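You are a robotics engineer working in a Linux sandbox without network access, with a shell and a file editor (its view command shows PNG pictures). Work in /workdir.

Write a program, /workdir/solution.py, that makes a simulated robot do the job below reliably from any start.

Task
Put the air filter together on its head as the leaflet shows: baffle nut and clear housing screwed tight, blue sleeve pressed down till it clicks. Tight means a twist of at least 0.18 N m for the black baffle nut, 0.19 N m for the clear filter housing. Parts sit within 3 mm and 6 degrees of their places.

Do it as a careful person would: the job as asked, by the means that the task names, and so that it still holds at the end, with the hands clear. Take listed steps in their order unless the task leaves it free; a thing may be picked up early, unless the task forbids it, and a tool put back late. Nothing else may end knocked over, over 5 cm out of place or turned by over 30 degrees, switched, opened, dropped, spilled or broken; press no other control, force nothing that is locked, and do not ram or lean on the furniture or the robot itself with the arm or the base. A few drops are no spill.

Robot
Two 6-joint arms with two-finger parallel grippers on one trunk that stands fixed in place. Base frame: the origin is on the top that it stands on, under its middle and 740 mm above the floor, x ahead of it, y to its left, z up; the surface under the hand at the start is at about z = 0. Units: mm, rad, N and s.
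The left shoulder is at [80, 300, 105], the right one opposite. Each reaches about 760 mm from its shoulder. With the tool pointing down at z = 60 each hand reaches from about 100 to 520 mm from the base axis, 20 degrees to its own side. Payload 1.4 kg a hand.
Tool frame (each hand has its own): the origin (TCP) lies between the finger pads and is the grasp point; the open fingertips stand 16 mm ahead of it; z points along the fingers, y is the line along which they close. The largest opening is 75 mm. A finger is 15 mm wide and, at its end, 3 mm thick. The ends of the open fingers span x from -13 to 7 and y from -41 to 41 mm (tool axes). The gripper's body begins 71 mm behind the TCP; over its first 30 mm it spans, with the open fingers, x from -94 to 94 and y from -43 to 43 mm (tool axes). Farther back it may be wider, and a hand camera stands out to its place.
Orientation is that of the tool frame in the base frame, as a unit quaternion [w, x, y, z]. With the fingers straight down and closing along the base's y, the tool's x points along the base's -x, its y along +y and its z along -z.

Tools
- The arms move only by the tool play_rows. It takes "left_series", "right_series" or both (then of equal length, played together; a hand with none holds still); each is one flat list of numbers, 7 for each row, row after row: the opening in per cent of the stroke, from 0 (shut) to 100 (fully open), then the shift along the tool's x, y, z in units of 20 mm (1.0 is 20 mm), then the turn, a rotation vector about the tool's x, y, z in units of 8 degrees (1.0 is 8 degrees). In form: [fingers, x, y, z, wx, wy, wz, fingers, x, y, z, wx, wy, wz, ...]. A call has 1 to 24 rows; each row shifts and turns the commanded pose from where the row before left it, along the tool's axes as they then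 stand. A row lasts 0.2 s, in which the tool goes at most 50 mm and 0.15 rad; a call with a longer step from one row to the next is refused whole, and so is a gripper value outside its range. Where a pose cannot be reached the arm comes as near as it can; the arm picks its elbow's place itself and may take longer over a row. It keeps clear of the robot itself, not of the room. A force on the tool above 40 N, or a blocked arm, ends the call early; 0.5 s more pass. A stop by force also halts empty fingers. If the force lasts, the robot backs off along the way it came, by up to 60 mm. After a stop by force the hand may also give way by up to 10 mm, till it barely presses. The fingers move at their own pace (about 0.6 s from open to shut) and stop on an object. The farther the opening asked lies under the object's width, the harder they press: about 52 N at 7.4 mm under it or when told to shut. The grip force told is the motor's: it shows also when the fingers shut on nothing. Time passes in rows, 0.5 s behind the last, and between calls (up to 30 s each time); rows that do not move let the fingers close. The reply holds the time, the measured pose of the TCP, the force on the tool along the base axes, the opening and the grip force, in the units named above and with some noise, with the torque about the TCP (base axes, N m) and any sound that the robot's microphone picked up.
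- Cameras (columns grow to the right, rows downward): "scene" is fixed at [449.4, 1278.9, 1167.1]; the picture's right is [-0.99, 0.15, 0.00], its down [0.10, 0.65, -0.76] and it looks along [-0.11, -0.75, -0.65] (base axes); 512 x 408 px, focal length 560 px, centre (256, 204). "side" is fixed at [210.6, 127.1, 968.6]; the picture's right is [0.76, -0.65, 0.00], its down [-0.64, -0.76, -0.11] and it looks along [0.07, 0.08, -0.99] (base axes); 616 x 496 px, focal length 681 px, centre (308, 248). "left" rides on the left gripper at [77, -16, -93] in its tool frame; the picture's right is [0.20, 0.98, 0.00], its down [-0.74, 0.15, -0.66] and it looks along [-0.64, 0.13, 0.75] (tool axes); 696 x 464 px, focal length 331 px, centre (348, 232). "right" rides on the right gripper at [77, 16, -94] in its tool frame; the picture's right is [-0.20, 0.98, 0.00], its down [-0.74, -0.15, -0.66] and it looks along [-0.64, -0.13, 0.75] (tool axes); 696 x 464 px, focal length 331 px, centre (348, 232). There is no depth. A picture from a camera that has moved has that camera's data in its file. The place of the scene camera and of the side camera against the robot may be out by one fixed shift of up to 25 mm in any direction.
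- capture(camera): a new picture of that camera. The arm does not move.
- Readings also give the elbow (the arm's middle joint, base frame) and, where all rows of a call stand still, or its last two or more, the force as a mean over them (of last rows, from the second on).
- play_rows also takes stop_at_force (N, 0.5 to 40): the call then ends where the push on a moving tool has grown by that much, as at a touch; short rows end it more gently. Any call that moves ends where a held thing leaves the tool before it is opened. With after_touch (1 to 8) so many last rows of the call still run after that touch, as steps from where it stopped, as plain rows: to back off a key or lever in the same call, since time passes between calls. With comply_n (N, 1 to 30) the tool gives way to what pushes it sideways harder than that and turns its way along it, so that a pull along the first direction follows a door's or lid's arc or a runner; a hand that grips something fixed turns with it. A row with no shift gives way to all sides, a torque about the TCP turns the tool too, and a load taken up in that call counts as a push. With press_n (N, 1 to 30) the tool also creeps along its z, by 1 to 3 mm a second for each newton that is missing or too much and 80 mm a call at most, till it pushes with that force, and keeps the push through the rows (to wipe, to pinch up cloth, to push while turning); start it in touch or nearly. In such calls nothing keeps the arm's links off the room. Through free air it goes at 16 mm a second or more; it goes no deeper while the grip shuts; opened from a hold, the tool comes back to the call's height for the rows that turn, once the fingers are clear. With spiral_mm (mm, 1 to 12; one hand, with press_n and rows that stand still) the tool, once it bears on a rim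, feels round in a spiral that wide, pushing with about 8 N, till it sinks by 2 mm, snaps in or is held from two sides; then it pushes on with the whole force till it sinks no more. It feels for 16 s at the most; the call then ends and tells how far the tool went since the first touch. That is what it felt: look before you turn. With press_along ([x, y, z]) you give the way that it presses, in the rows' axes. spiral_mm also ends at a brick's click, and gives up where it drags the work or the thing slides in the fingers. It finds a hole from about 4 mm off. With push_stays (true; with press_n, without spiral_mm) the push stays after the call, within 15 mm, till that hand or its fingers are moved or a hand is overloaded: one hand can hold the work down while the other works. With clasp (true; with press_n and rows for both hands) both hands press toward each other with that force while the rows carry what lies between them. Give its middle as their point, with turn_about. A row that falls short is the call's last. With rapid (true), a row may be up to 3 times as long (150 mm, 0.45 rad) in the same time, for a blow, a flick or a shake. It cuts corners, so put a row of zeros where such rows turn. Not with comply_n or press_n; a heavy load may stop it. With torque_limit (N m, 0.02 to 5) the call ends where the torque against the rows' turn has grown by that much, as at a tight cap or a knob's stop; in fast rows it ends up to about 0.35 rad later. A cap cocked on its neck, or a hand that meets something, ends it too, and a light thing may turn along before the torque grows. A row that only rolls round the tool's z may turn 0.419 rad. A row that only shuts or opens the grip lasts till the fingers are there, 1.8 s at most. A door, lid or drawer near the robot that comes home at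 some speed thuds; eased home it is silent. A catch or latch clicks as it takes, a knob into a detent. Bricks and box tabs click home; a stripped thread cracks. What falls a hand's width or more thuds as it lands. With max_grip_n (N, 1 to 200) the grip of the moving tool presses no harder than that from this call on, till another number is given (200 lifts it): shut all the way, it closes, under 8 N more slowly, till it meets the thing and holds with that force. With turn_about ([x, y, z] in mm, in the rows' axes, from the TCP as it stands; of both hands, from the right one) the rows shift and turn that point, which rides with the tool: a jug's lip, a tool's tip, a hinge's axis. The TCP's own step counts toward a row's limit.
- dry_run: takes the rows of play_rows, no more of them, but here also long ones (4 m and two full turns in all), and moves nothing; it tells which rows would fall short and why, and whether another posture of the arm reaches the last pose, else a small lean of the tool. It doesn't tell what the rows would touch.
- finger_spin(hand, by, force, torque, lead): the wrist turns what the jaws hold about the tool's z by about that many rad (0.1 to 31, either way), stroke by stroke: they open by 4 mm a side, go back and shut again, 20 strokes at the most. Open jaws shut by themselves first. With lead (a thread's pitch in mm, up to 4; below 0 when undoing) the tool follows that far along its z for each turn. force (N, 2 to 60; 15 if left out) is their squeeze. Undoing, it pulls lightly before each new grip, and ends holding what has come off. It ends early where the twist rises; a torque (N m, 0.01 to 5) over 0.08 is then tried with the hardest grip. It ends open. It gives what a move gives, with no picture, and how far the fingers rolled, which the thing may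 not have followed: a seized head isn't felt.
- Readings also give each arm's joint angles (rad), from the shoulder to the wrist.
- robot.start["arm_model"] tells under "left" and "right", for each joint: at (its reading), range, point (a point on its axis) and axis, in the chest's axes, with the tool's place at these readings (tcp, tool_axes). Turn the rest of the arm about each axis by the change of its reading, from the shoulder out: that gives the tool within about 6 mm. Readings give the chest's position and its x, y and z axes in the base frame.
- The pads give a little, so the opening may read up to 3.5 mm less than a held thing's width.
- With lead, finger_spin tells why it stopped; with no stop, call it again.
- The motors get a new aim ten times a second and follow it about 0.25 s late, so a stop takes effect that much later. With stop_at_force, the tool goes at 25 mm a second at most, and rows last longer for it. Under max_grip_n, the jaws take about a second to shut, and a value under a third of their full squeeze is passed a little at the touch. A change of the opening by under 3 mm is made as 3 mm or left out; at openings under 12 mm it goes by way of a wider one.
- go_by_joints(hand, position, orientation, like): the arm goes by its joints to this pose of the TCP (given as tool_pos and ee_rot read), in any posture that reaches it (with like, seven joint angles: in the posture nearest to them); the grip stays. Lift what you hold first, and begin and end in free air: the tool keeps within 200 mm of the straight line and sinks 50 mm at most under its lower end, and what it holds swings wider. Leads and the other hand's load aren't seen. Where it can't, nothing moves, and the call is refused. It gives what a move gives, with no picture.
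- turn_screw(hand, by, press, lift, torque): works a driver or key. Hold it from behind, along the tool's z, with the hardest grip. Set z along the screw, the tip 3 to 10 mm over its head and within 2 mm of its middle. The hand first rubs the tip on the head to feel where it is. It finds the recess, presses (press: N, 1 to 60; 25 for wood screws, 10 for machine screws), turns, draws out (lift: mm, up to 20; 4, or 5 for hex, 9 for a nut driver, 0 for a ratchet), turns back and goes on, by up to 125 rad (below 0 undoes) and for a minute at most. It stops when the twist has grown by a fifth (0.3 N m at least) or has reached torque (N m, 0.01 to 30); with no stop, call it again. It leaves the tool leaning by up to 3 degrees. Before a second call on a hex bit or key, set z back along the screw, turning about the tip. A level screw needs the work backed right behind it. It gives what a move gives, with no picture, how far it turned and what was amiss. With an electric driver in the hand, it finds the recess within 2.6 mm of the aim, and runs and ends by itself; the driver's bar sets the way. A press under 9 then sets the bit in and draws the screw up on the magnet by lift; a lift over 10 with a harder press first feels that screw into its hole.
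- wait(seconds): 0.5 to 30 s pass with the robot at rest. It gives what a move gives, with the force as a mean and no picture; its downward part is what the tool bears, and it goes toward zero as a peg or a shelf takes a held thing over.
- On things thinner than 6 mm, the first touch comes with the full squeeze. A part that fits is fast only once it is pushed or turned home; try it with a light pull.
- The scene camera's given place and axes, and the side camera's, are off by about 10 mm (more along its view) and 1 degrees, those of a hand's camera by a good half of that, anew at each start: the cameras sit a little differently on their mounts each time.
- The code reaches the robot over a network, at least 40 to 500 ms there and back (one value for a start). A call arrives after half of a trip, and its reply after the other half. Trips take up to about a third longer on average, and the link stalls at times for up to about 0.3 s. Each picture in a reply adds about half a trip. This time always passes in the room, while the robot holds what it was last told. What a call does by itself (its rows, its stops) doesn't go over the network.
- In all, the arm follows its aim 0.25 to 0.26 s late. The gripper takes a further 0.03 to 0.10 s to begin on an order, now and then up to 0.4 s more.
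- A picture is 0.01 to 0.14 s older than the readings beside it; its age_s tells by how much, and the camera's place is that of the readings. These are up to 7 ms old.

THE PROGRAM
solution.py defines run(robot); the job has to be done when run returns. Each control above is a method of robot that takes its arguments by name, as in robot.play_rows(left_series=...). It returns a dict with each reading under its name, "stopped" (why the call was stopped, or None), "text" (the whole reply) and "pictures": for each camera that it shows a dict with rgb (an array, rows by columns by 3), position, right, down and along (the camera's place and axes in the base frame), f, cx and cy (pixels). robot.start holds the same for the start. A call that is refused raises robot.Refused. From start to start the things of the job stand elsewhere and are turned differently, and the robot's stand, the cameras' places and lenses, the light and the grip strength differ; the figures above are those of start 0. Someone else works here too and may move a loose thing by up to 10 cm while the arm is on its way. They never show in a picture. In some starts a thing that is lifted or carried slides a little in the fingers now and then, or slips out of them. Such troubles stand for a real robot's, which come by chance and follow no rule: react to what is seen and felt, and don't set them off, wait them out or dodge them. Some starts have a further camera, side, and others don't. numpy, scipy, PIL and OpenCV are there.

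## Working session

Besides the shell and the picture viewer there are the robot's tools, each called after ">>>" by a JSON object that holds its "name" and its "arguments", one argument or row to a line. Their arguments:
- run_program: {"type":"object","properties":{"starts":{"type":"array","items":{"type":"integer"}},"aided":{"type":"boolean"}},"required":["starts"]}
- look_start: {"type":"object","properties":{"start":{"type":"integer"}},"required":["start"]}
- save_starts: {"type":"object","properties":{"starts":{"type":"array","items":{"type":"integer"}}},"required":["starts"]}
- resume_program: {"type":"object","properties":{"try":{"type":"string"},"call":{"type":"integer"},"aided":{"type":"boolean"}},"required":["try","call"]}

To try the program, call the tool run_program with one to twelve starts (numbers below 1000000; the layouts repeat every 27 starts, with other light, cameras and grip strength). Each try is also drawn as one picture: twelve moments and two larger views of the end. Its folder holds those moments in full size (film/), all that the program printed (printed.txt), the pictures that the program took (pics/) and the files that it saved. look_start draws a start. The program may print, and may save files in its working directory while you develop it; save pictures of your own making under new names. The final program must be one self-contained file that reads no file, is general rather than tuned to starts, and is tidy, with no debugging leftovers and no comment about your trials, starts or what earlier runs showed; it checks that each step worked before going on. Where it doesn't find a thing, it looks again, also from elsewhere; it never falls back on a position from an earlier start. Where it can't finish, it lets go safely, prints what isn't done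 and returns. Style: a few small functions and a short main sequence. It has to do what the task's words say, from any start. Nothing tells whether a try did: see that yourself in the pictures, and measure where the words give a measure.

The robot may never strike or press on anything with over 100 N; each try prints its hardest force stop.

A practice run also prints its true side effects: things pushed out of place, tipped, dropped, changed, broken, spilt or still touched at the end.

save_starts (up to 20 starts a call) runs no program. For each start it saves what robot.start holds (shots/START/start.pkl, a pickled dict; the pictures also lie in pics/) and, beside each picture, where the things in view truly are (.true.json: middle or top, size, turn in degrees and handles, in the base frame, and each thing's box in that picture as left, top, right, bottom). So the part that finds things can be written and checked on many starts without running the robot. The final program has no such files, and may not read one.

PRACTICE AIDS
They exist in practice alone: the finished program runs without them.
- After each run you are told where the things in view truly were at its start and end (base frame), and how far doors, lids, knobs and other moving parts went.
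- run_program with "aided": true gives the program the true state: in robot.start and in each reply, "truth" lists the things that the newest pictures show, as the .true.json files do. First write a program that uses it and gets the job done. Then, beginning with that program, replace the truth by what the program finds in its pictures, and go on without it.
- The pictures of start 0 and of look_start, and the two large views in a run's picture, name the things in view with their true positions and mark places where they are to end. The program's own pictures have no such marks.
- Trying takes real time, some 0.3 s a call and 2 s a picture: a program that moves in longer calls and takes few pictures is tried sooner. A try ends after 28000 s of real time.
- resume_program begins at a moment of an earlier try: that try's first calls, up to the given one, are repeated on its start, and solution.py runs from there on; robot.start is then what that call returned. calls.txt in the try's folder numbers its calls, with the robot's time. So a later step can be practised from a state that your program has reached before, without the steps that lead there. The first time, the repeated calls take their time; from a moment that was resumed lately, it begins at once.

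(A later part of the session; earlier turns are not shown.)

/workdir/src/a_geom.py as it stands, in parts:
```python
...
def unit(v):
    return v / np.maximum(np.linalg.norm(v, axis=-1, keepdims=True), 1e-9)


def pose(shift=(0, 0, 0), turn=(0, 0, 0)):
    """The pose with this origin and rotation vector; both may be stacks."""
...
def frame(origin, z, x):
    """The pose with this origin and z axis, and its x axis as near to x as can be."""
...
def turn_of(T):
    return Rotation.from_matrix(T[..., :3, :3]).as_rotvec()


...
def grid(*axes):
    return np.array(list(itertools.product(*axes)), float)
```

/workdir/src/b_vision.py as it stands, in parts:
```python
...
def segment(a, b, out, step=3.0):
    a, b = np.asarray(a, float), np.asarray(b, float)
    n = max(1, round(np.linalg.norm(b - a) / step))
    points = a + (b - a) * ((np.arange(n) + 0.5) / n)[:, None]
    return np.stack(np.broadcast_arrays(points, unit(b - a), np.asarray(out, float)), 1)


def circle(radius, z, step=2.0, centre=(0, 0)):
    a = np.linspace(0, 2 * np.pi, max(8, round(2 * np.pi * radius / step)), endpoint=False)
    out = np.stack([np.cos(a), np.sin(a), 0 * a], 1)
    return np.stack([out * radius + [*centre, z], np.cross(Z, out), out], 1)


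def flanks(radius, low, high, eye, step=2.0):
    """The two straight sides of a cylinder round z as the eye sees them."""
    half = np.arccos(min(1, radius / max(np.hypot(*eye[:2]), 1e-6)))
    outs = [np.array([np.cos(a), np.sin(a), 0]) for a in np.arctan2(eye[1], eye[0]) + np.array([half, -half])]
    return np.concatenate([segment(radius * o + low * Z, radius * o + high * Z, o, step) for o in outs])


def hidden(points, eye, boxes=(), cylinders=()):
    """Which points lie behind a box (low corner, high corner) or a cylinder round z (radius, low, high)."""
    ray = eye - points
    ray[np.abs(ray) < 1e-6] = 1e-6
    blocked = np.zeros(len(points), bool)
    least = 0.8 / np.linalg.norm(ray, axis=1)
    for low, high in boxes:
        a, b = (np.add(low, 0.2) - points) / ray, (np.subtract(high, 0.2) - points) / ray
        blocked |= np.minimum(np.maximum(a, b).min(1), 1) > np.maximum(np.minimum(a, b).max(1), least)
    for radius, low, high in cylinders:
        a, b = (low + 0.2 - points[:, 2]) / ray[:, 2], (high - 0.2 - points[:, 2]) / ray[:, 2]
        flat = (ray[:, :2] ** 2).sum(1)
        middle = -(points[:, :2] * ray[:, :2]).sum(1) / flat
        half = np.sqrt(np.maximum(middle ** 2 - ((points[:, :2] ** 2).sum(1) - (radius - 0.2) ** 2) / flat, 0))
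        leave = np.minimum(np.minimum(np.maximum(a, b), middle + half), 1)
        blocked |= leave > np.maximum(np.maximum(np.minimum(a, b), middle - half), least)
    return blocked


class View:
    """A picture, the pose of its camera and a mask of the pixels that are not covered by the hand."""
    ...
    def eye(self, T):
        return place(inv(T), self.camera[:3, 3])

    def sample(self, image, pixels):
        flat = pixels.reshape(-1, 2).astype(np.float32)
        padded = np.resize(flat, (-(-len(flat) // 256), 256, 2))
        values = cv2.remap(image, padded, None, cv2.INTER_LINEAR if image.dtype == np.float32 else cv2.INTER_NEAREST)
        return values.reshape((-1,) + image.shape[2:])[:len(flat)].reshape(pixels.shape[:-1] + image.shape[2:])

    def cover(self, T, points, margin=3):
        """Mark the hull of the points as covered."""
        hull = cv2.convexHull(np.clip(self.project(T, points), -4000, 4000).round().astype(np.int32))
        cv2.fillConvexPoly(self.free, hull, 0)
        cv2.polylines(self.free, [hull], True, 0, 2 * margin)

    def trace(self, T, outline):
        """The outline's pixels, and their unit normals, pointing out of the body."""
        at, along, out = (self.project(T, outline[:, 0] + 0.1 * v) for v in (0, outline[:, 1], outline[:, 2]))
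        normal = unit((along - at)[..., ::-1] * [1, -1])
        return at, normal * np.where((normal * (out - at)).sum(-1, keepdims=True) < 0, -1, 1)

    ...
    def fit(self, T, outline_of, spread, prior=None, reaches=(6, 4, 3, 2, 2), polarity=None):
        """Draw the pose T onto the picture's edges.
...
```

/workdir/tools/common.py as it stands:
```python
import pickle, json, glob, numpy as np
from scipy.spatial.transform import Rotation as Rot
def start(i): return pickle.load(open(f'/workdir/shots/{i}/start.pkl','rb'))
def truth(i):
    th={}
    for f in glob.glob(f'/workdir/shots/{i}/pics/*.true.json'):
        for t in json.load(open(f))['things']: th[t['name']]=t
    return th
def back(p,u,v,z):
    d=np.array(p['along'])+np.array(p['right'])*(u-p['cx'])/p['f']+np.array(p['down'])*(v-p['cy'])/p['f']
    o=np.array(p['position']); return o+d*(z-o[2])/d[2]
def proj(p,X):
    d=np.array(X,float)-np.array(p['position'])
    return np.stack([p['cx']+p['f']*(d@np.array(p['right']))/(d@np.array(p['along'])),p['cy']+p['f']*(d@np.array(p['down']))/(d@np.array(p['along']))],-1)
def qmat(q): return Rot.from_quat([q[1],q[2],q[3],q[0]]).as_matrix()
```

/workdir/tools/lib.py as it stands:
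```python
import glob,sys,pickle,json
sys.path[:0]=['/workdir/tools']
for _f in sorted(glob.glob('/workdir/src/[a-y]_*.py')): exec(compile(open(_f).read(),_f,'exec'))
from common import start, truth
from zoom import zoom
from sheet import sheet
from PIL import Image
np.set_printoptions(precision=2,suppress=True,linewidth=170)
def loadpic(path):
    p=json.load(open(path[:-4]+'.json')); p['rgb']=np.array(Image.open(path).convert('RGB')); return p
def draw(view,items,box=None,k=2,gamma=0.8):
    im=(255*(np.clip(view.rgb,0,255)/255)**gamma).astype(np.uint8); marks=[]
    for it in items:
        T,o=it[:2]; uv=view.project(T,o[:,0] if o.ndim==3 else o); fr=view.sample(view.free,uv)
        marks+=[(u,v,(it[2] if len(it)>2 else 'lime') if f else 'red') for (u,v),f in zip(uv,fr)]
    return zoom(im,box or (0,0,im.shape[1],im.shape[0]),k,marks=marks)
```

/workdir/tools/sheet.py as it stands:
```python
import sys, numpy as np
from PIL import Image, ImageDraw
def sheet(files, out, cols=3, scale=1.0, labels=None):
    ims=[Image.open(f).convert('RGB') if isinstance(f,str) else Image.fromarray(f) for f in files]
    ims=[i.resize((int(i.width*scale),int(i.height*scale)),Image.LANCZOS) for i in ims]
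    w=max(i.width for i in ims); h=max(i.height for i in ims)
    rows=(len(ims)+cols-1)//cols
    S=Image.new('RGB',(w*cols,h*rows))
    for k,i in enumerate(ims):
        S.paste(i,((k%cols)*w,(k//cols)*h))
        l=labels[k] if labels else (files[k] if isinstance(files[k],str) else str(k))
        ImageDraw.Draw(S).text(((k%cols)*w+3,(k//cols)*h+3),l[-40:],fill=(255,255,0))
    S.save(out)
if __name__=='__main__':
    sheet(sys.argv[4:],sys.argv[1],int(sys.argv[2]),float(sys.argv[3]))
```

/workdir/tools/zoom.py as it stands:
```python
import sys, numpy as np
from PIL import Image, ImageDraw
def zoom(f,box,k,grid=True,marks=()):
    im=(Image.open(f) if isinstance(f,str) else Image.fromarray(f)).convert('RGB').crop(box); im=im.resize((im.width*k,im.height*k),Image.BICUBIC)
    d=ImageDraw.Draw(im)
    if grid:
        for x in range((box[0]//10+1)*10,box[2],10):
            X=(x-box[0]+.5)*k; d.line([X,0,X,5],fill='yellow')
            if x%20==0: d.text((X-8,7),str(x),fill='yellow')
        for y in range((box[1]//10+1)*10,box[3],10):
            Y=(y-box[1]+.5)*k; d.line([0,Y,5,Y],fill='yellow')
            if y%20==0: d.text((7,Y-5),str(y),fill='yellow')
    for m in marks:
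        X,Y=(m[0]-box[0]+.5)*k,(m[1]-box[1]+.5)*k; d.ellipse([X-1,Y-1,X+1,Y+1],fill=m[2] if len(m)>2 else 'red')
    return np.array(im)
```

View /workdir/view/a.png

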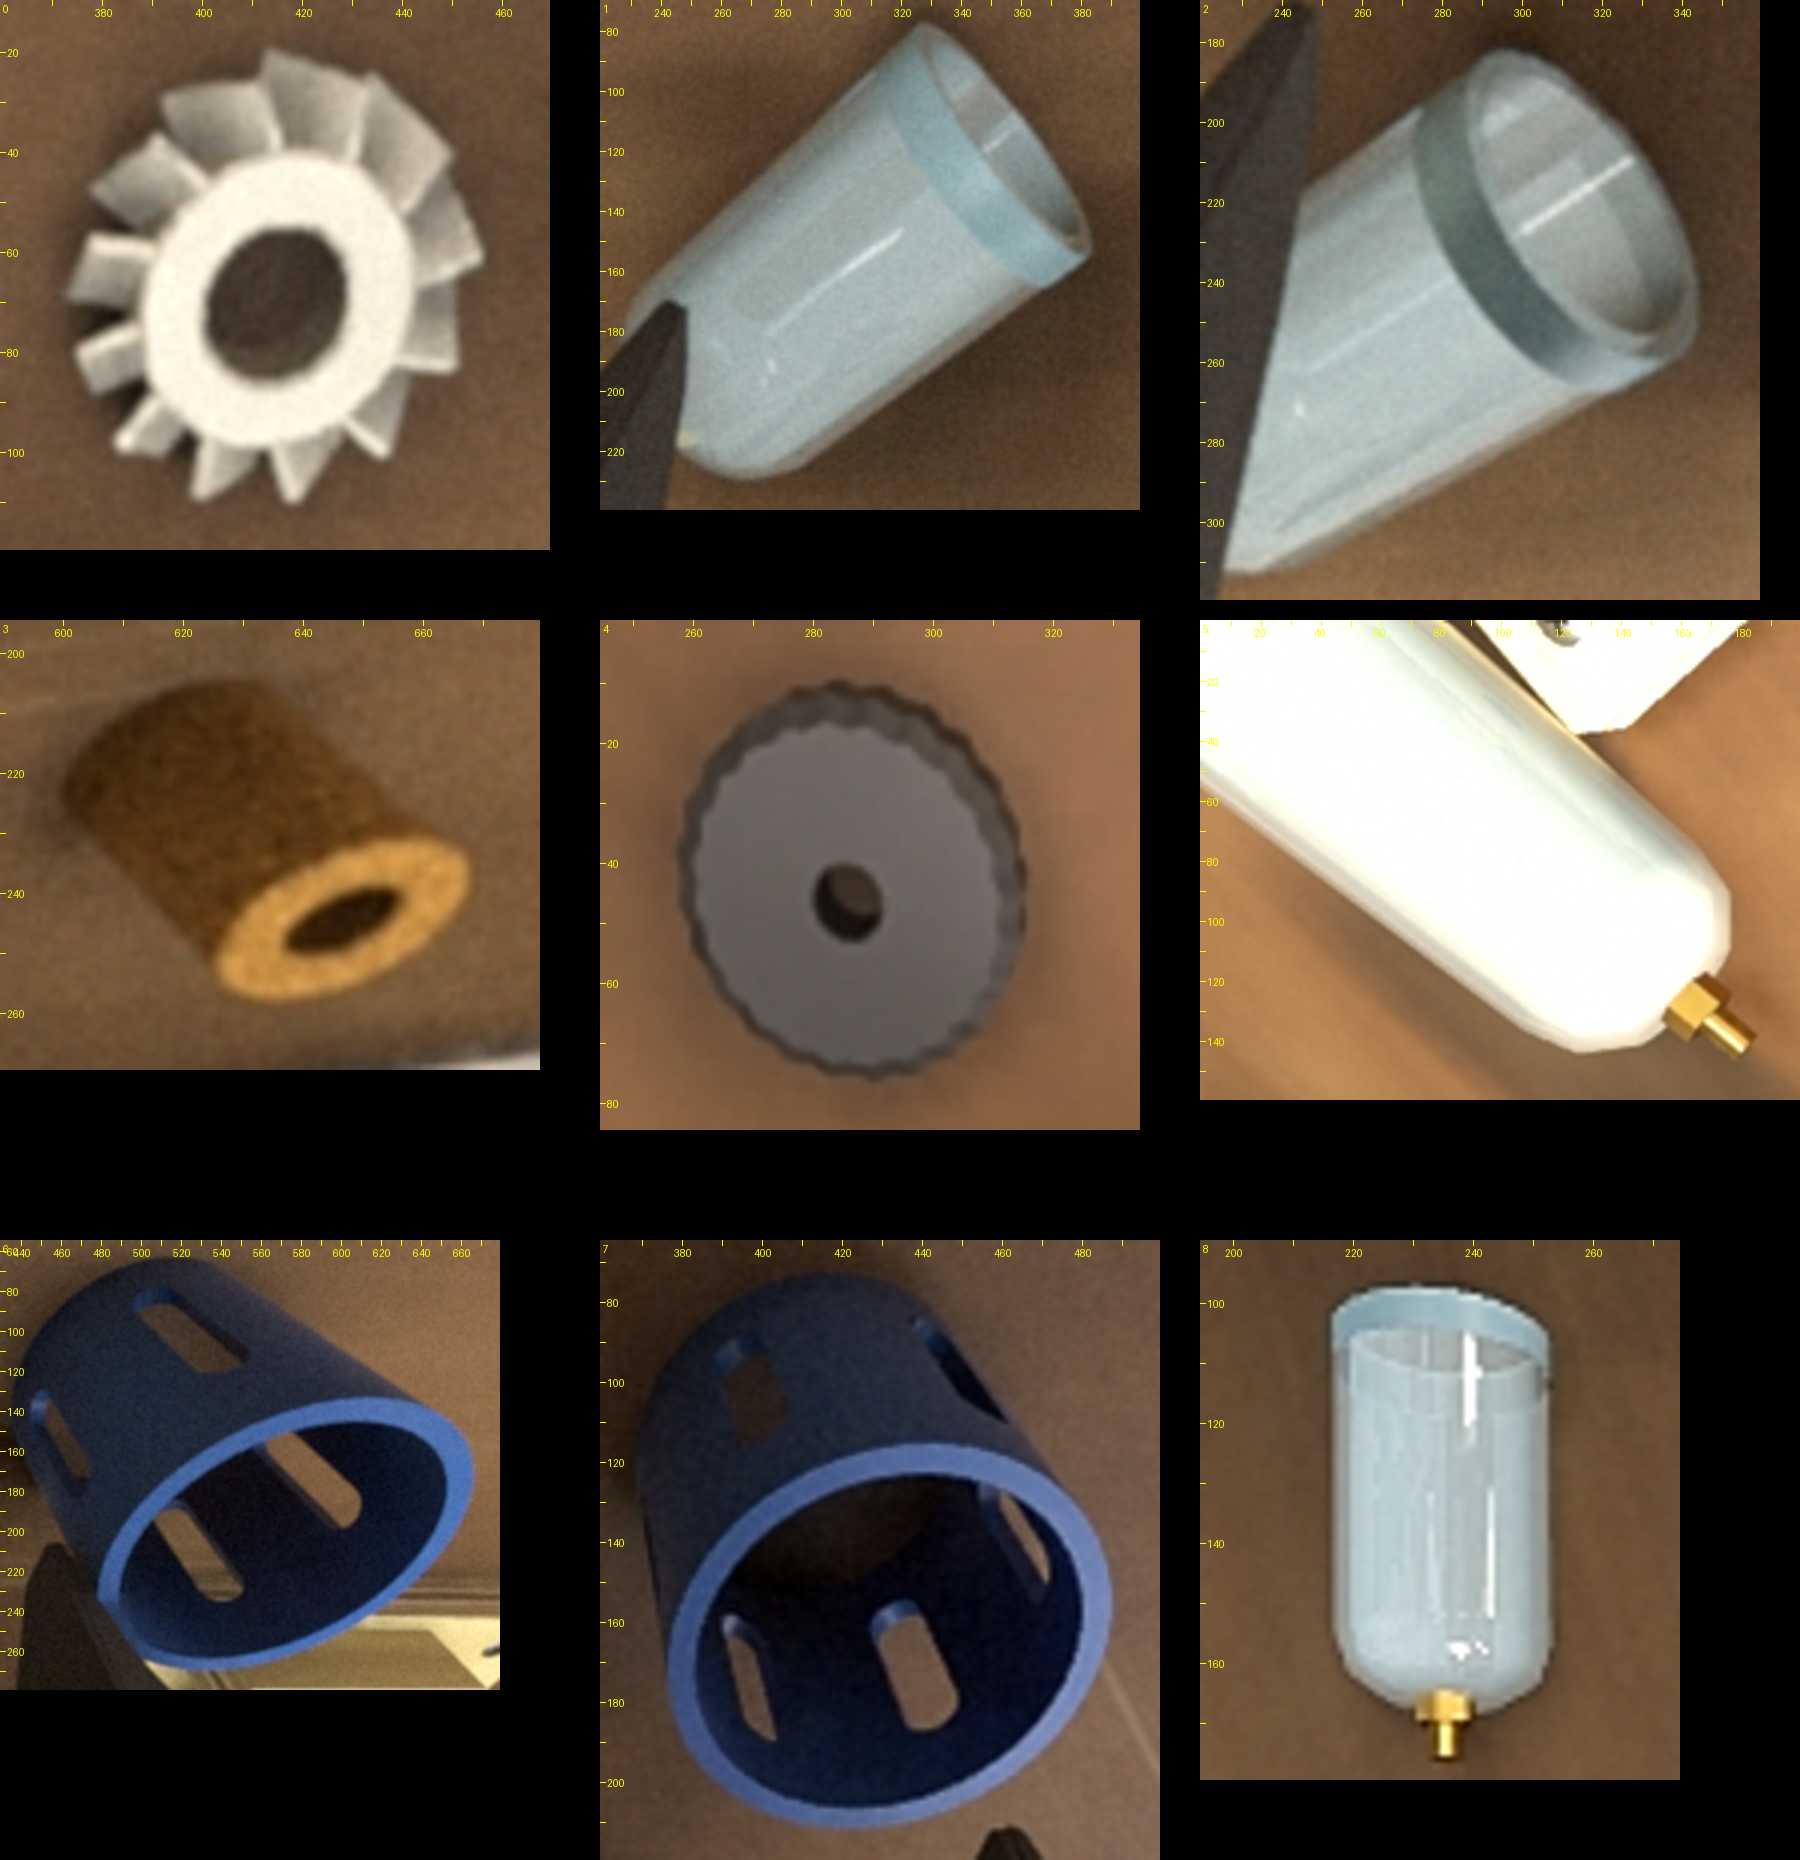

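```bash
cd /workdir; python3 - <<'E'
s=open('src/b_vision.py').read()
a=s.index("def flanks"); b=s.index("def hidden")
s=s[:a]+'''def rectangle(low, high, z, step):
    corners = [(low[0], low[1], z), (high[0], low[1], z), (high[0], high[1], z), (low[0], high[1], z)]
    return np.concatenate([segment(corners[i - 1], corners[i], out, step) for i, out in enumerate((-X, -Y, X, Y))])


def flanks(profile, eye, step=2.0):
    """The two sides of a body of revolution round z, given as (radius, z) from the bottom up, as the eye sees them."""
    sides = [np.zeros((0, 3, 3))]
    for (r0, z0), (r1, z1) in zip(profile, profile[1:]):
        slope = (r1 - r0) / (z1 - z0)
        cosine = (r0 + slope * (eye[2] - z0)) / max(np.hypot(*eye[:2]), 1e-6)
        for a in np.arctan2(eye[1], eye[0]) + np.array([1, -1]) * np.arccos(cosine) if abs(cosine) < 1 else ():
            out = np.array([np.cos(a), np.sin(a), 0])
            sides.append(segment(r0 * out + z0 * Z, r1 * out + z1 * Z, out - slope * Z, step))
    return np.concatenate(sides)


'''+s[b:]
open('src/b_vision.py','w').write(s)
E
cat > src/c_things.py <<'E'


# ---------------------------------------------------------------- the things of the job

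class Part:
    """A body of revolution. sides are its profiles and rims its round edges, both as (radius, z)."""

    def __init__(self, name, radius, height, seat, sides, rims, solids=None):
        self.name, self.radius, self.height, self.seat = name, radius, height, seat
        self.sides, self.rims, self.solids = sides, rims, solids or [(radius, 0, height)]

    def outline(self, eye):
        step = self.radius / 9
        lines = np.concatenate([circle(r, z, step) for r, z in self.rims] + [flanks(p, eye, step) for p in self.sides])
        return lines[~hidden(lines[:, 0], eye, cylinders=self.solids)]

    def hull(self):
        return np.concatenate([circle(r, z, r / 2.5)[:, 0] for r, *ends in self.solids for z in ends])


RING = Part('swirl ring', 16, 10, 60, [], [(11, 10), (6.2, 10)])
ELEMENT = Part('filter element', 12.5, 32, 70, [[(12.5, 0), (12.5, 32)]], [(12.5, 0), (12.5, 32), (6.2, 32), (6.2, 0)])
NUT = Part('baffle nut', 15, 12, 102, [[(14.8, 0), (14.8, 12)]], [(14.8, 0), (14.8, 11), (3, 12)], [(14.8, 0, 11)])
HOUSING = Part('filter housing', 23, 100, 50,
               [[(23, 0), (23, 74), (21, 81), (15, 86), (8, 88)], [(5.5, 88), (5.5, 93)], [(2.5, 93), (2.5, 100)]],
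               [(23, 0), (23, 10)], [(23, 0, 78), (15, 78, 86), (5, 86, 100)])
SLEEVE = Part('guard sleeve', 27, 62, 50, [[(27, 0), (27, 62)]], [(27, 0), (27, 62), (23.5, 62), (23.5, 0)])
PARTS = (RING, ELEMENT, NUT, HOUSING, SLEEVE)

STUD_TOP = 108
FIXTURE_BOXES = [((-70, -50, 0), (70, 50, 12)), ((-27, -27, 0), (27, 27, 50)), ((-32, 28, 0), (32, 46, 34.5)),
                 ((-32, -46, 0), (32, -28, 34.5)), ((-52, -8, 22), (52, 8, 38))]
FIXTURE_CYLINDERS = [(19.5, 50, 60), (5.7, 60, 100), (2.8, 100, STUD_TOP)]
FIXTURE_EDGES = np.concatenate(
    [rectangle((-70, -50), (70, 50), 12, 4), rectangle((-26.8, -26.8), (26.8, 26.8), 50, 3), circle(19.4, 60.2, 3),
     rectangle((-32, 28), (32, 46), 34.5, 5), rectangle((-32, -46), (32, -28), 34.5, 5)]
    + [circle(3.5, 12, 2.5, centre) for centre in grid((-58, 58), (-38, 38))])


def fixture_outline(eye, mounted=()):
    """What the eye sees of the fixture and of the parts that are mounted on it."""
    lines = [FIXTURE_EDGES, flanks([(5.7, 60), (5.7, 98)], eye, 2.5)]
    solids = FIXTURE_CYLINDERS + [(r, low + p.seat, high + p.seat) for p in mounted for r, low, high in p.solids]
    lines = np.concatenate(lines)
    return lines[~hidden(lines[:, 0], eye, FIXTURE_BOXES, solids)]


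# ---------------------------------------------------------------- the gripper as its own camera sees it

# For the left hand, in tool axes with y from the finger's pad; the right hand is its mirror image.
MOUNT = frame((77.5, -16.2, -93.25), (-0.643, 0.133, 0.754), (0.2025, 0.979, 0))
FINGER_EDGES = {
    -1: np.array([(-51.7, 2.4, -36.5), (-17.3, 0, 1.7), (-4.3, 0, 15.8), (6.8, 0, 15.8), (6.1, 2.9, 15.8),
                  (6.6, 7.5, -11.5), (6.6, 25.1, -53.4), (6.4, 25.3, -58.9)]),
    1: np.array([(-50.0, 2.2, -34.3), (-16.9, 0, 2.2), (-4.5, 0, 15.8), (6.8, 0, 15.8), (6.5, 2.7, 15.1),
                 (6.6, 7.3, -11.1), (6.5, 22.9, -47.9), (5.8, 23.7, -62.6)])}
CARRIAGE = grid((-90, 8), (-64, 64), (-100, -60))


def finger_corners(opening, mirror):
    return [(edge + opening / 2 * Y) * [1, side * mirror, 1] for side, edge in FINGER_EDGES.items()]


def finger_outline(opening, mirror):
    lines = []
    for corners in finger_corners(opening, mirror):
        outward = np.sign(corners[-1, 1]) * Y
        outs = (-X - outward, Z - X - outward, Z - outward, X + Z, X + Z + outward, X + Z + outward, X + outward)
        lines += [segment(a, b, out) for a, b, out in zip(corners, corners[1:], outs)]
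    return np.concatenate(lines)


def nominal_mount(mirror):
    return np.diag([1, mirror, 1, 1]) @ MOUNT @ np.diag([mirror, 1, 1, 1])


def fit_mount(picture, opening, mirror):
    """The hand camera's pose in the tool frame, from where it sees the fingers, and the fit's quality."""
    view, outline = View(picture, nominal_mount(mirror)), finger_outline(opening, mirror)
    shifts = pose(grid(*[np.arange(-18, 19, 3)] * 3))
    at, normal = view.trace(shifts, outline)
    level = np.log(view.smooth.mean(2) + 10)
    seen = view.sample(view.free, at + 5 * normal) * view.sample(view.free, at - 5 * normal)
    contrast = np.clip(view.sample(level, at + 5 * normal) - view.sample(level, at - 5 * normal), -0.5, 0.5)
    best = shifts[np.argmax((contrast * seen).sum(1) / np.maximum(seen.sum(1), 60))]
    tool, share = view.fit(best, lambda eye: outline, [8] * 3 + [0.5 * DEG] * 3, np.eye(4), (10, 8, 6, 4, 3, 2, 2),
                           unit(np.ones(3)))
    return inv(tool) @ view.camera, share


def hand_view(picture, tool, mount, opening, mirror):
    """The view of a hand camera, with the fingers and their carriage masked."""
    view = View(picture, tool @ mount)
    for corners in finger_corners(opening, mirror):
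        root = corners[-1] * [1, 1, 0] - 62 * Z
        view.cover(tool, np.vstack([corners[:6], corners[5] * [1, 1, 0] - 20 * Z]))
        view.cover(tool, np.vstack([corners[[0, 5, 6, 7]], root, corners[0] - [25, 0, 25]]))
    view.cover(tool, CARRIAGE)
    return view
E
cat >> tools/lib.py <<'E'
def toolpose(r,h):
    q=r[h+'_ee_rot']; return pose(r[h+'_tool_pos'],Rotation.from_quat([q[1],q[2],q[3],q[0]]).as_rotvec())
NAMES={'white swirl ring':RING,'bronze filter element':ELEMENT,'black baffle nut':NUT,'clear filter housing':HOUSING,'blue guard sleeve':SLEEVE}
def snaps(d,h='left'): return [pickle.load(open(f,'rb')) for f in sorted(glob.glob(f'{d}/snap_{h}_*.pkl'))]
def survey_views(d):
    S=snaps(d); ms=[fit_mount(s['pic'],s['r']['left_opening'],1) for s in S[:3]]; m=max(ms,key=lambda m:m[1])[0]
    return [hand_view(s['pic'],toolpose(s['r'],'left'),m,s['r']['left_opening'],1) if s['cam']=='left' else View(s['pic']) for s in S[3:]],ms
def true_pose(t):
    p=NAMES[t['name']]
    if t['tilt']<45: return pose(np.array(t['centre'])-p.height/2*Z)
    a=np.array([np.cos(t['yaw']*DEG),np.sin(t['yaw']*DEG),0]); return frame(np.array(t['centre'])-50*a,a,Z)
E
cat > /tmp/a.py <<'E'
exec(open('/workdir/tools/lib.py').read())
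ims=[]
for d in sorted(glob.glob('runs/00[78]_start*')):
    V,ms=survey_views(d); M=np.array([np.r_[m[:3,3],turn_of(inv(MOUNT)@m)/DEG] for m,s in ms])
    print(d[-3:],M.mean(0),np.ptp(M,axis=0),[round(float(s),2) for m,s in ms])
    if d[-3:] in('101','102','107'):
        th=truth(int(d[-3:])%27); v=V[-2]; items=[]
        for n,p in NAMES.items(): T=true_pose(th[n]); items.append((T,p.outline(v.eye(T))))
        v.rgb[v.free==0]*=[.5,.5,1.5]
        ims.append(draw(v,items,k=1))
sheet(ims,'view/a.png',3,.9)
E
python3 /tmp/a.py
```

```text
100 [  87.61  -13.9  -101.27    0.03   -0.39   -0.18] [0.34 0.35 0.57 0.09 0.13 0.06] [0.64, 0.65, 0.69]
101 [ 75.98 -11.95 -94.67   0.03  -0.6   -0.83] [0.12 0.31 0.48 0.1  0.11 0.06] [0.84, 0.9, 0.97]
102 [ 82.31 -15.93 -96.42  -0.1    0.08   0.56] [0.55 0.12 0.39 0.09 0.1  0.03] [0.98, 0.97, 0.95]
103 [ 82.14 -22.87 -94.32  -0.23  -0.04  -0.83] [0.21 0.18 0.1  0.07 0.04 0.03] [0.92, 0.93, 0.78]
104 [ 78.26 -17.49 -90.51   0.22  -0.43   0.25] [0.3  0.44 0.54 0.03 0.16 0.07] [0.93, 0.94, 0.89]
105 [  83.69   -9.11 -103.72   -0.16    0.18    0.12] [0.03 0.68 0.29 0.03 0.26 0.04] [0.81, 0.85, 0.85]
106 [ 82.98 -16.83 -97.34   0.05  -0.26  -0.26] [0.4  0.1  0.63 0.03 0.03 0.04] [0.95, 0.91, 0.93]
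107 [ 75.44 -18.61 -92.43   0.15  -0.2    0.06] [0.34 0.34 0.85 0.08 0.1  0.07] [0.61, 0.73, 0.73]
108 [ 79.7  -17.51 -96.19   0.44  -0.04   0.05] [0.17 0.1  0.45 0.07 0.04 0.03] [0.79, 0.76, 0.84]
109 [  84.76  -14.72 -102.5     0.2     0.47   -0.04] [0.3  0.23 0.68 0.09 0.09 0.05] [0.98, 0.98, 0.94]
110 [ 77.93 -14.8  -89.61  -0.25  -0.39   0.09] [0.26 0.47 0.06 0.07 0.2  0.08] [0.7, 0.69, 0.87]
111 [  83.29  -21.29 -101.23    0.42   -0.34    0.14] [0.26 0.56 0.55 0.14 0.26 0.11] [0.86, 0.87, 0.84]
112 [ 73.64 -22.22 -99.94  -0.47  -0.08   0.11] [0.36 0.16 0.41 0.02 0.05 0.05] [0.93, 0.92, 0.73]
113 [ 69.94 -12.68 -87.86  -0.46   0.6    0.26] [0.18 0.98 0.41 0.06 0.36 0.1 ] [0.7, 0.77, 0.81]
114 [ 81.59 -15.81 -88.77   0.19  -0.86  -0.42] [0.19 0.45 0.31 0.05 0.18 0.05] [0.93, 0.96, 0.9]
115 [ 85.1  -17.75 -91.15  -0.11   0.02  -0.24] [0.42 0.11 0.6  0.07 0.07 0.04] [0.8, 0.79, 0.78]
116 [ 68.34 -15.48 -86.86   0.07  -0.7   -0.17] [0.58 0.88 0.52 0.06 0.37 0.16] [0.81, 0.79, 0.89]
117 [ 77.96 -15.57 -86.77  -0.05   0.03  -0.02] [0.19 0.45 0.35 0.05 0.21 0.06] [0.73, 0.7, 0.75]
118 [  86.98  -14.78 -103.45   -0.08    0.06    0.34] [0.27 0.09 0.22 0.04 0.05 0.02] [0.96, 0.96, 0.91]
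119 [ 73.66 -14.73 -87.22   0.13  -0.24   0.01] [0.15 0.36 0.05 0.04 0.17 0.09] [0.7, 0.71, 0.72]
120 [ 65.35 -11.46 -87.89  -0.26   0.56   0.46] [0.18 0.93 0.23 0.12 0.36 0.1 ] [0.86, 0.89, 0.91]
121 [  79.21  -18.39 -102.81   -0.65    0.09    0.54] [0.24 0.27 0.35 0.12 0.13 0.08] [0.94, 0.9, 0.86]
122 [ 74.09  -7.07 -91.48  -0.26  -0.15  -0.24] [0.22 0.16 0.24 0.04 0.06 0.01] [0.92, 0.93, 0.92]
123 [ 81.68 -20.03 -95.46   0.14  -0.26  -0.1 ] [0.27 0.13 0.32 0.12 0.06 0.01] [0.95, 0.89, 0.9]
```

View /workdir/view/a.png

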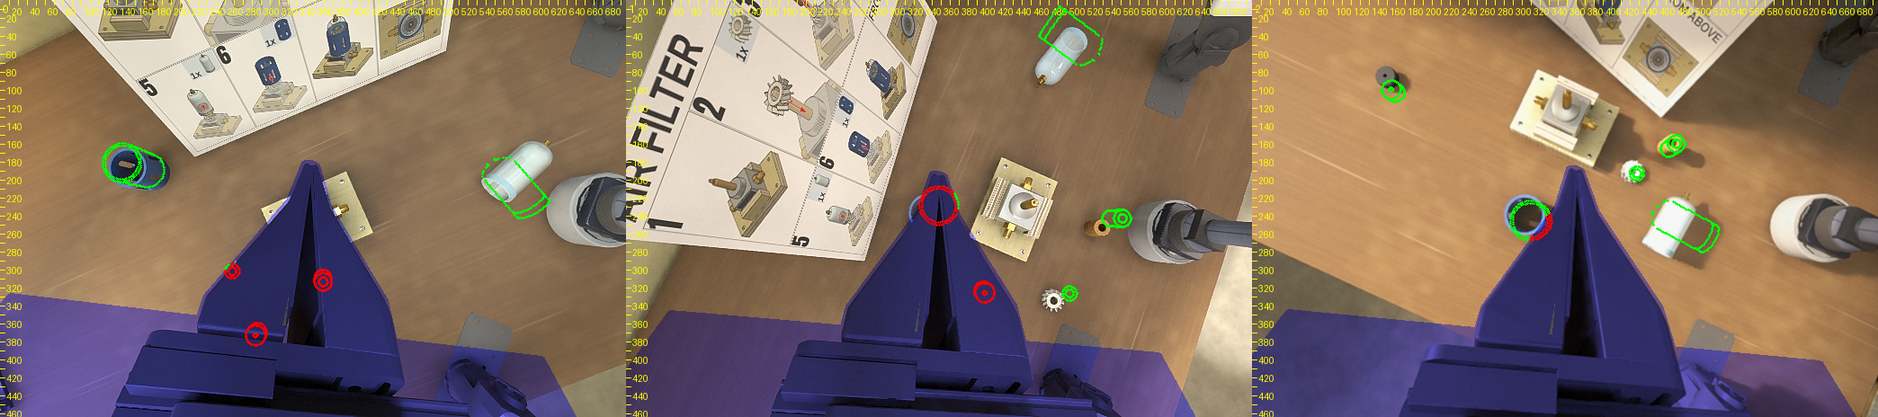

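```bash
cd /workdir; ls; ls src tools runs; cat src/a_geom.py src/b_vision.py
```

```text
pics
runs
shots
solution.py
src
start0
tools
view
runs:
003_start4
004_start4
005_start4
006_start28
007_start100
007_start101
007_start102
007_start103
007_start104
007_start105
007_start106
007_start107
007_start108
007_start109
007_start110
007_start111
008_start112
008_start113
008_start114
008_start115
008_start116
008_start117
008_start118
008_start119
008_start120
008_start121
008_start122
008_start123

src:
a_geom.py
b_vision.py
c_things.py
dev.py
kin.py

tools:
common.py
lib.py
sheet.py
zoom.py
"""Assemble the air filter: swirl ring, element, baffle nut, housing, guard sleeve.

Lengths are in mm, angles in rad, poses are 4 x 4 matrices. A part's frame has its origin in the middle of the face
that goes down on the head and z along its axis. The fixture's frame stands on the table under the stud.
"""
import itertools
from collections import namedtuple

import cv2
import numpy as np
from scipy.spatial.transform import Rotation

DEG = np.pi / 180
X, Y, Z = np.eye(3)


# ---------------------------------------------------------------- geometry

def unit(v):
    return v / np.maximum(np.linalg.norm(v, axis=-1, keepdims=True), 1e-9)


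def pose(shift=(0, 0, 0), turn=(0, 0, 0)):
    """The pose with this origin and rotation vector; both may be stacks."""
    shift, turn = np.broadcast_arrays(np.asarray(shift, float), np.asarray(turn, float))
    T = np.zeros(shift.shape[:-1] + (4, 4))
    T[..., :3, :3] = Rotation.from_rotvec(turn.reshape(-1, 3).copy()).as_matrix().reshape(T[..., :3, :3].shape)
    T[..., :3, 3], T[..., 3, 3] = shift, 1
    return T


def frame(origin, z, x):
    """The pose with this origin and z axis, and its x axis as near to x as can be."""
    z = unit(np.asarray(z, float))
    y = unit(np.cross(z, x))
    T = np.eye(4)
    T[:3] = np.column_stack([np.cross(y, z), y, z, origin])
    return T


def inv(T):
    return np.linalg.inv(T)


def place(T, points):
    return np.asarray(points, float) @ np.swapaxes(T[..., :3, :3], -1, -2) + (T[..., None, :3, 3] if T.ndim > 2 else T[:3, 3])


def turn_of(T):
    return Rotation.from_matrix(T[..., :3, :3]).as_rotvec()


def raised(T, height):
    return pose(height * Z) @ T


def angle(a, b):
    return float(np.arccos(np.clip(unit(a) @ unit(b), -1, 1)))


def grid(*axes):
    return np.array(list(itertools.product(*axes)), float)


# ---------------------------------------------------------------- fitting outlines to pictures
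# An outline is an array (n, 3, 3): for each sample its point, its tangent and a vector that points out of the body.

def segment(a, b, out, step=3.0):
    a, b = np.asarray(a, float), np.asarray(b, float)
    n = max(1, round(np.linalg.norm(b - a) / step))
    points = a + (b - a) * ((np.arange(n) + 0.5) / n)[:, None]
    return np.stack(np.broadcast_arrays(points, unit(b - a), np.asarray(out, float)), 1)


def circle(radius, z, step=2.0, centre=(0, 0)):
    a = np.linspace(0, 2 * np.pi, max(8, round(2 * np.pi * radius / step)), endpoint=False)
    out = np.stack([np.cos(a), np.sin(a), 0 * a], 1)
    return np.stack([out * radius + [*centre, z], np.cross(Z, out), out], 1)


def rectangle(low, high, z, step):
    corners = [(low[0], low[1], z), (high[0], low[1], z), (high[0], high[1], z), (low[0], high[1], z)]
    return np.concatenate([segment(corners[i - 1], corners[i], out, step) for i, out in enumerate((-X, -Y, X, Y))])


def flanks(profile, eye, step=2.0):
    """The two sides of a body of revolution round z, given as (radius, z) from the bottom up, as the eye sees them."""
    sides = [np.zeros((0, 3, 3))]
    for (r0, z0), (r1, z1) in zip(profile, profile[1:]):
        slope = (r1 - r0) / (z1 - z0)
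        cosine = (r0 + slope * (eye[2] - z0)) / max(np.hypot(*eye[:2]), 1e-6)
        for a in np.arctan2(eye[1], eye[0]) + np.array([1, -1]) * np.arccos(cosine) if abs(cosine) < 1 else ():
            out = np.array([np.cos(a), np.sin(a), 0])
            sides.append(segment(r0 * out + z0 * Z, r1 * out + z1 * Z, out - slope * Z, step))
    return np.concatenate(sides)


def hidden(points, eye, boxes=(), cylinders=()):
    """Which points lie behind a box (low corner, high corner) or a cylinder round z (radius, low, high)."""
    ray = eye - points
    ray[np.abs(ray) < 1e-6] = 1e-6
    blocked = np.zeros(len(points), bool)
    least = 0.8 / np.linalg.norm(ray, axis=1)
    for low, high in boxes:
        a, b = (np.add(low, 0.2) - points) / ray, (np.subtract(high, 0.2) - points) / ray
        blocked |= np.minimum(np.maximum(a, b).min(1), 1) > np.maximum(np.minimum(a, b).max(1), least)
    for radius, low, high in cylinders:
        a, b = (low + 0.2 - points[:, 2]) / ray[:, 2], (high - 0.2 - points[:, 2]) / ray[:, 2]
        flat = (ray[:, :2] ** 2).sum(1)
        middle = -(points[:, :2] * ray[:, :2]).sum(1) / flat
        half = np.sqrt(np.maximum(middle ** 2 - ((points[:, :2] ** 2).sum(1) - (radius - 0.2) ** 2) / flat, 0))
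        leave = np.minimum(np.minimum(np.maximum(a, b), middle + half), 1)
        blocked |= leave > np.maximum(np.maximum(np.minimum(a, b), middle - half), least)
    return blocked


class View:
    """A picture, the pose of its camera and a mask of the pixels that are not covered by the hand."""

    def __init__(self, picture, camera=None):
        self.rgb = np.ascontiguousarray(picture['rgb'][..., :3], np.float32)
        self.smooth = cv2.GaussianBlur(self.rgb, (0, 0), 0.8)
        self.f, self.centre = picture['f'], np.array([picture['cx'], picture['cy']]) - 0.5
        self.camera = frame(picture['position'], picture['along'], picture['right']) if camera is None else camera
        self.free = np.ones(self.rgb.shape[:2], np.uint8)
        self.fields = {}

    def project(self, T, points):
        local = place(inv(self.camera) @ T, points)
        return local[..., :2] / np.maximum(local[..., 2:], 1) * self.f + self.centre

    def rays(self, pixels):
        flat = (np.asarray(pixels, float) - self.centre) / self.f
        return unit(np.concatenate([flat, np.ones_like(flat[..., :1])], -1)) @ self.camera[:3, :3].T

    def on_level(self, pixels, height):
        """Where the pixels' rays meet a level plane; far away for rays that never do."""
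        rays = self.rays(pixels)
        return self.camera[:3, 3] + rays * (height - self.camera[2, 3]) / np.minimum(rays[..., 2:], -1e-3)

    def eye(self, T):
        return place(inv(T), self.camera[:3, 3])

    def sample(self, image, pixels):
        flat = pixels.reshape(-1, 2).astype(np.float32)
        padded = np.resize(flat, (-(-len(flat) // 256), 256, 2))
        values = cv2.remap(image, padded, None, cv2.INTER_LINEAR if image.dtype == np.float32 else cv2.INTER_NEAREST)
        return values.reshape((-1,) + image.shape[2:])[:len(flat)].reshape(pixels.shape[:-1] + image.shape[2:])

    def cover(self, T, points, margin=3):
        """Mark the hull of the points as covered."""
        hull = cv2.convexHull(np.clip(self.project(T, points), -4000, 4000).round().astype(np.int32))
        cv2.fillConvexPoly(self.free, hull, 0)
        cv2.polylines(self.free, [hull], True, 0, 2 * margin)

    def trace(self, T, outline):
        """The outline's pixels, and their unit normals, pointing out of the body."""
        at, along, out = (self.project(T, outline[:, 0] + 0.1 * v) for v in (0, outline[:, 1], outline[:, 2]))
        normal = unit((along - at)[..., ::-1] * [1, -1])
        return at, normal * np.where((normal * (out - at)).sum(-1, keepdims=True) < 0, -1, 1)

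    def field(self, blur):
        """The direction of the edges at each pixel, as the doubled angle's cosine and sine times their clarity."""
        if blur not in self.fields:
            level = np.log(self.smooth + 25)
            gx, gy = (cv2.Sobel(level, cv2.CV_32F, *d, scale=1 / 8) for d in ((1, 0), (0, 1)))
            xx, xy, yy = (gx * gx).sum(2), (gx * gy).sum(2), (gy * gy).sum(2)
            both = np.dstack([xx - yy, 2 * xy]) / (xx + yy + 0.035 ** 2)[..., None]
            self.fields[blur] = cv2.GaussianBlur(both, (0, 0), blur) if blur else both
        return self.fields[blur]

    def agreement(self, T, outline, blur=0):
        """How well edges run along the outline, from 0 (chance) to 1, for one pose or a stack of them."""
        at, n = self.trace(T, outline)
        field, seen = self.sample(self.field(blur), at), self.sample(self.free, at)
        along = field[..., 0] * (n[..., 0] ** 2 - n[..., 1] ** 2) + field[..., 1] * 2 * n[..., 0] * n[..., 1]
        return (along * seen).sum(-1) / np.maximum(seen.sum(-1), 0.35 * len(outline))

    def nearest_edges(self, at, normal, reach, polarity=None):
        """For each pixel: the offset along its normal to the likeliest edge, and a weight for it."""
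        steps = np.arange(-reach - 1.5, reach + 1.6, 0.5)
        line = at[:, None] + steps[:, None] * normal[:, None]
        side = normal[:, None, ::-1] * [1, -1]
        profile = sum(self.sample(self.smooth, line + k * side) for k in (-1, 0, 1)) / 3
        slope = (profile[:, 2:] - profile[:, :-2]) / (profile.mean((1, 2), keepdims=True) + 25)
        strength = np.linalg.norm(slope, axis=2) if polarity is None else np.maximum(slope @ polarity, 0)
        before, peak, after = strength[:, :-2], strength[:, 1:-1], strength[:, 2:]
        offsets = steps[2:-2]
        merit = (peak >= before) * (peak >= after) * np.sqrt(peak) * np.exp(-0.7 * (offsets / reach) ** 2)
        pick = np.arange(len(at)), merit.argmax(1)
        fine = 0.25 * (after - before)[pick] / np.maximum((2 * peak - before - after)[pick], 1e-6)
        clear = self.sample(self.free, line).min(1) * (merit[pick] > 0)
        return offsets[pick[1]] + np.clip(fine, -0.5, 0.5), clear * peak[pick] ** 2 / (peak[pick] ** 2 + 0.05 ** 2)

    def fit(self, T, outline_of, spread, prior=None, reaches=(6, 4, 3, 2, 2), polarity=None):
        """Draw the pose T onto the picture's edges.

        outline_of(eye) gives the outline; spread is how far the pose may be off the prior: three shifts and three
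        turns in the prior's axes. Returns the pose and the share of the visible outline that lies on edges.
        """
        prior = T if prior is None else prior
        x = np.r_[(inv(prior) @ T)[:3, 3], turn_of(inv(prior) @ T)]
        stiff = 1 / np.asarray(spread, float) ** 2
        nudges = np.vstack([np.zeros(6), np.diag([1e-2] * 3 + [1e-4] * 3)])
        for reach in reaches:
            poses = prior @ pose(*np.split(x + nudges, 2, -1))
            outline = outline_of(self.eye(poses[0]))
            at, normal = self.trace(poses[0], outline)
            miss, weight = self.nearest_edges(at, normal, reach, polarity)
            slopes = ((self.project(poses[1:], outline[:, 0]) - at) * normal).sum(-1).T / nudges.sum(0)
            step = np.zeros(6)
            for scale in (reach, reach / 2, reach / 4, reach / 4):
                w = weight / (1 + ((miss - slopes @ step) / scale) ** 2) ** 2 / (0.5 + reach / 4) ** 2
                step = np.linalg.solve(slopes.T * w @ slopes + np.diag(stiff), slopes.T * w @ miss - stiff * x)
            x += step
        seen = self.sample(self.free, at).sum()
        share = (weight * (np.abs(miss - slopes @ step) < 0.9)).sum() / max(seen, 0.35 * len(outline))
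        return prior @ pose(x[:3], x[3:]), share
```

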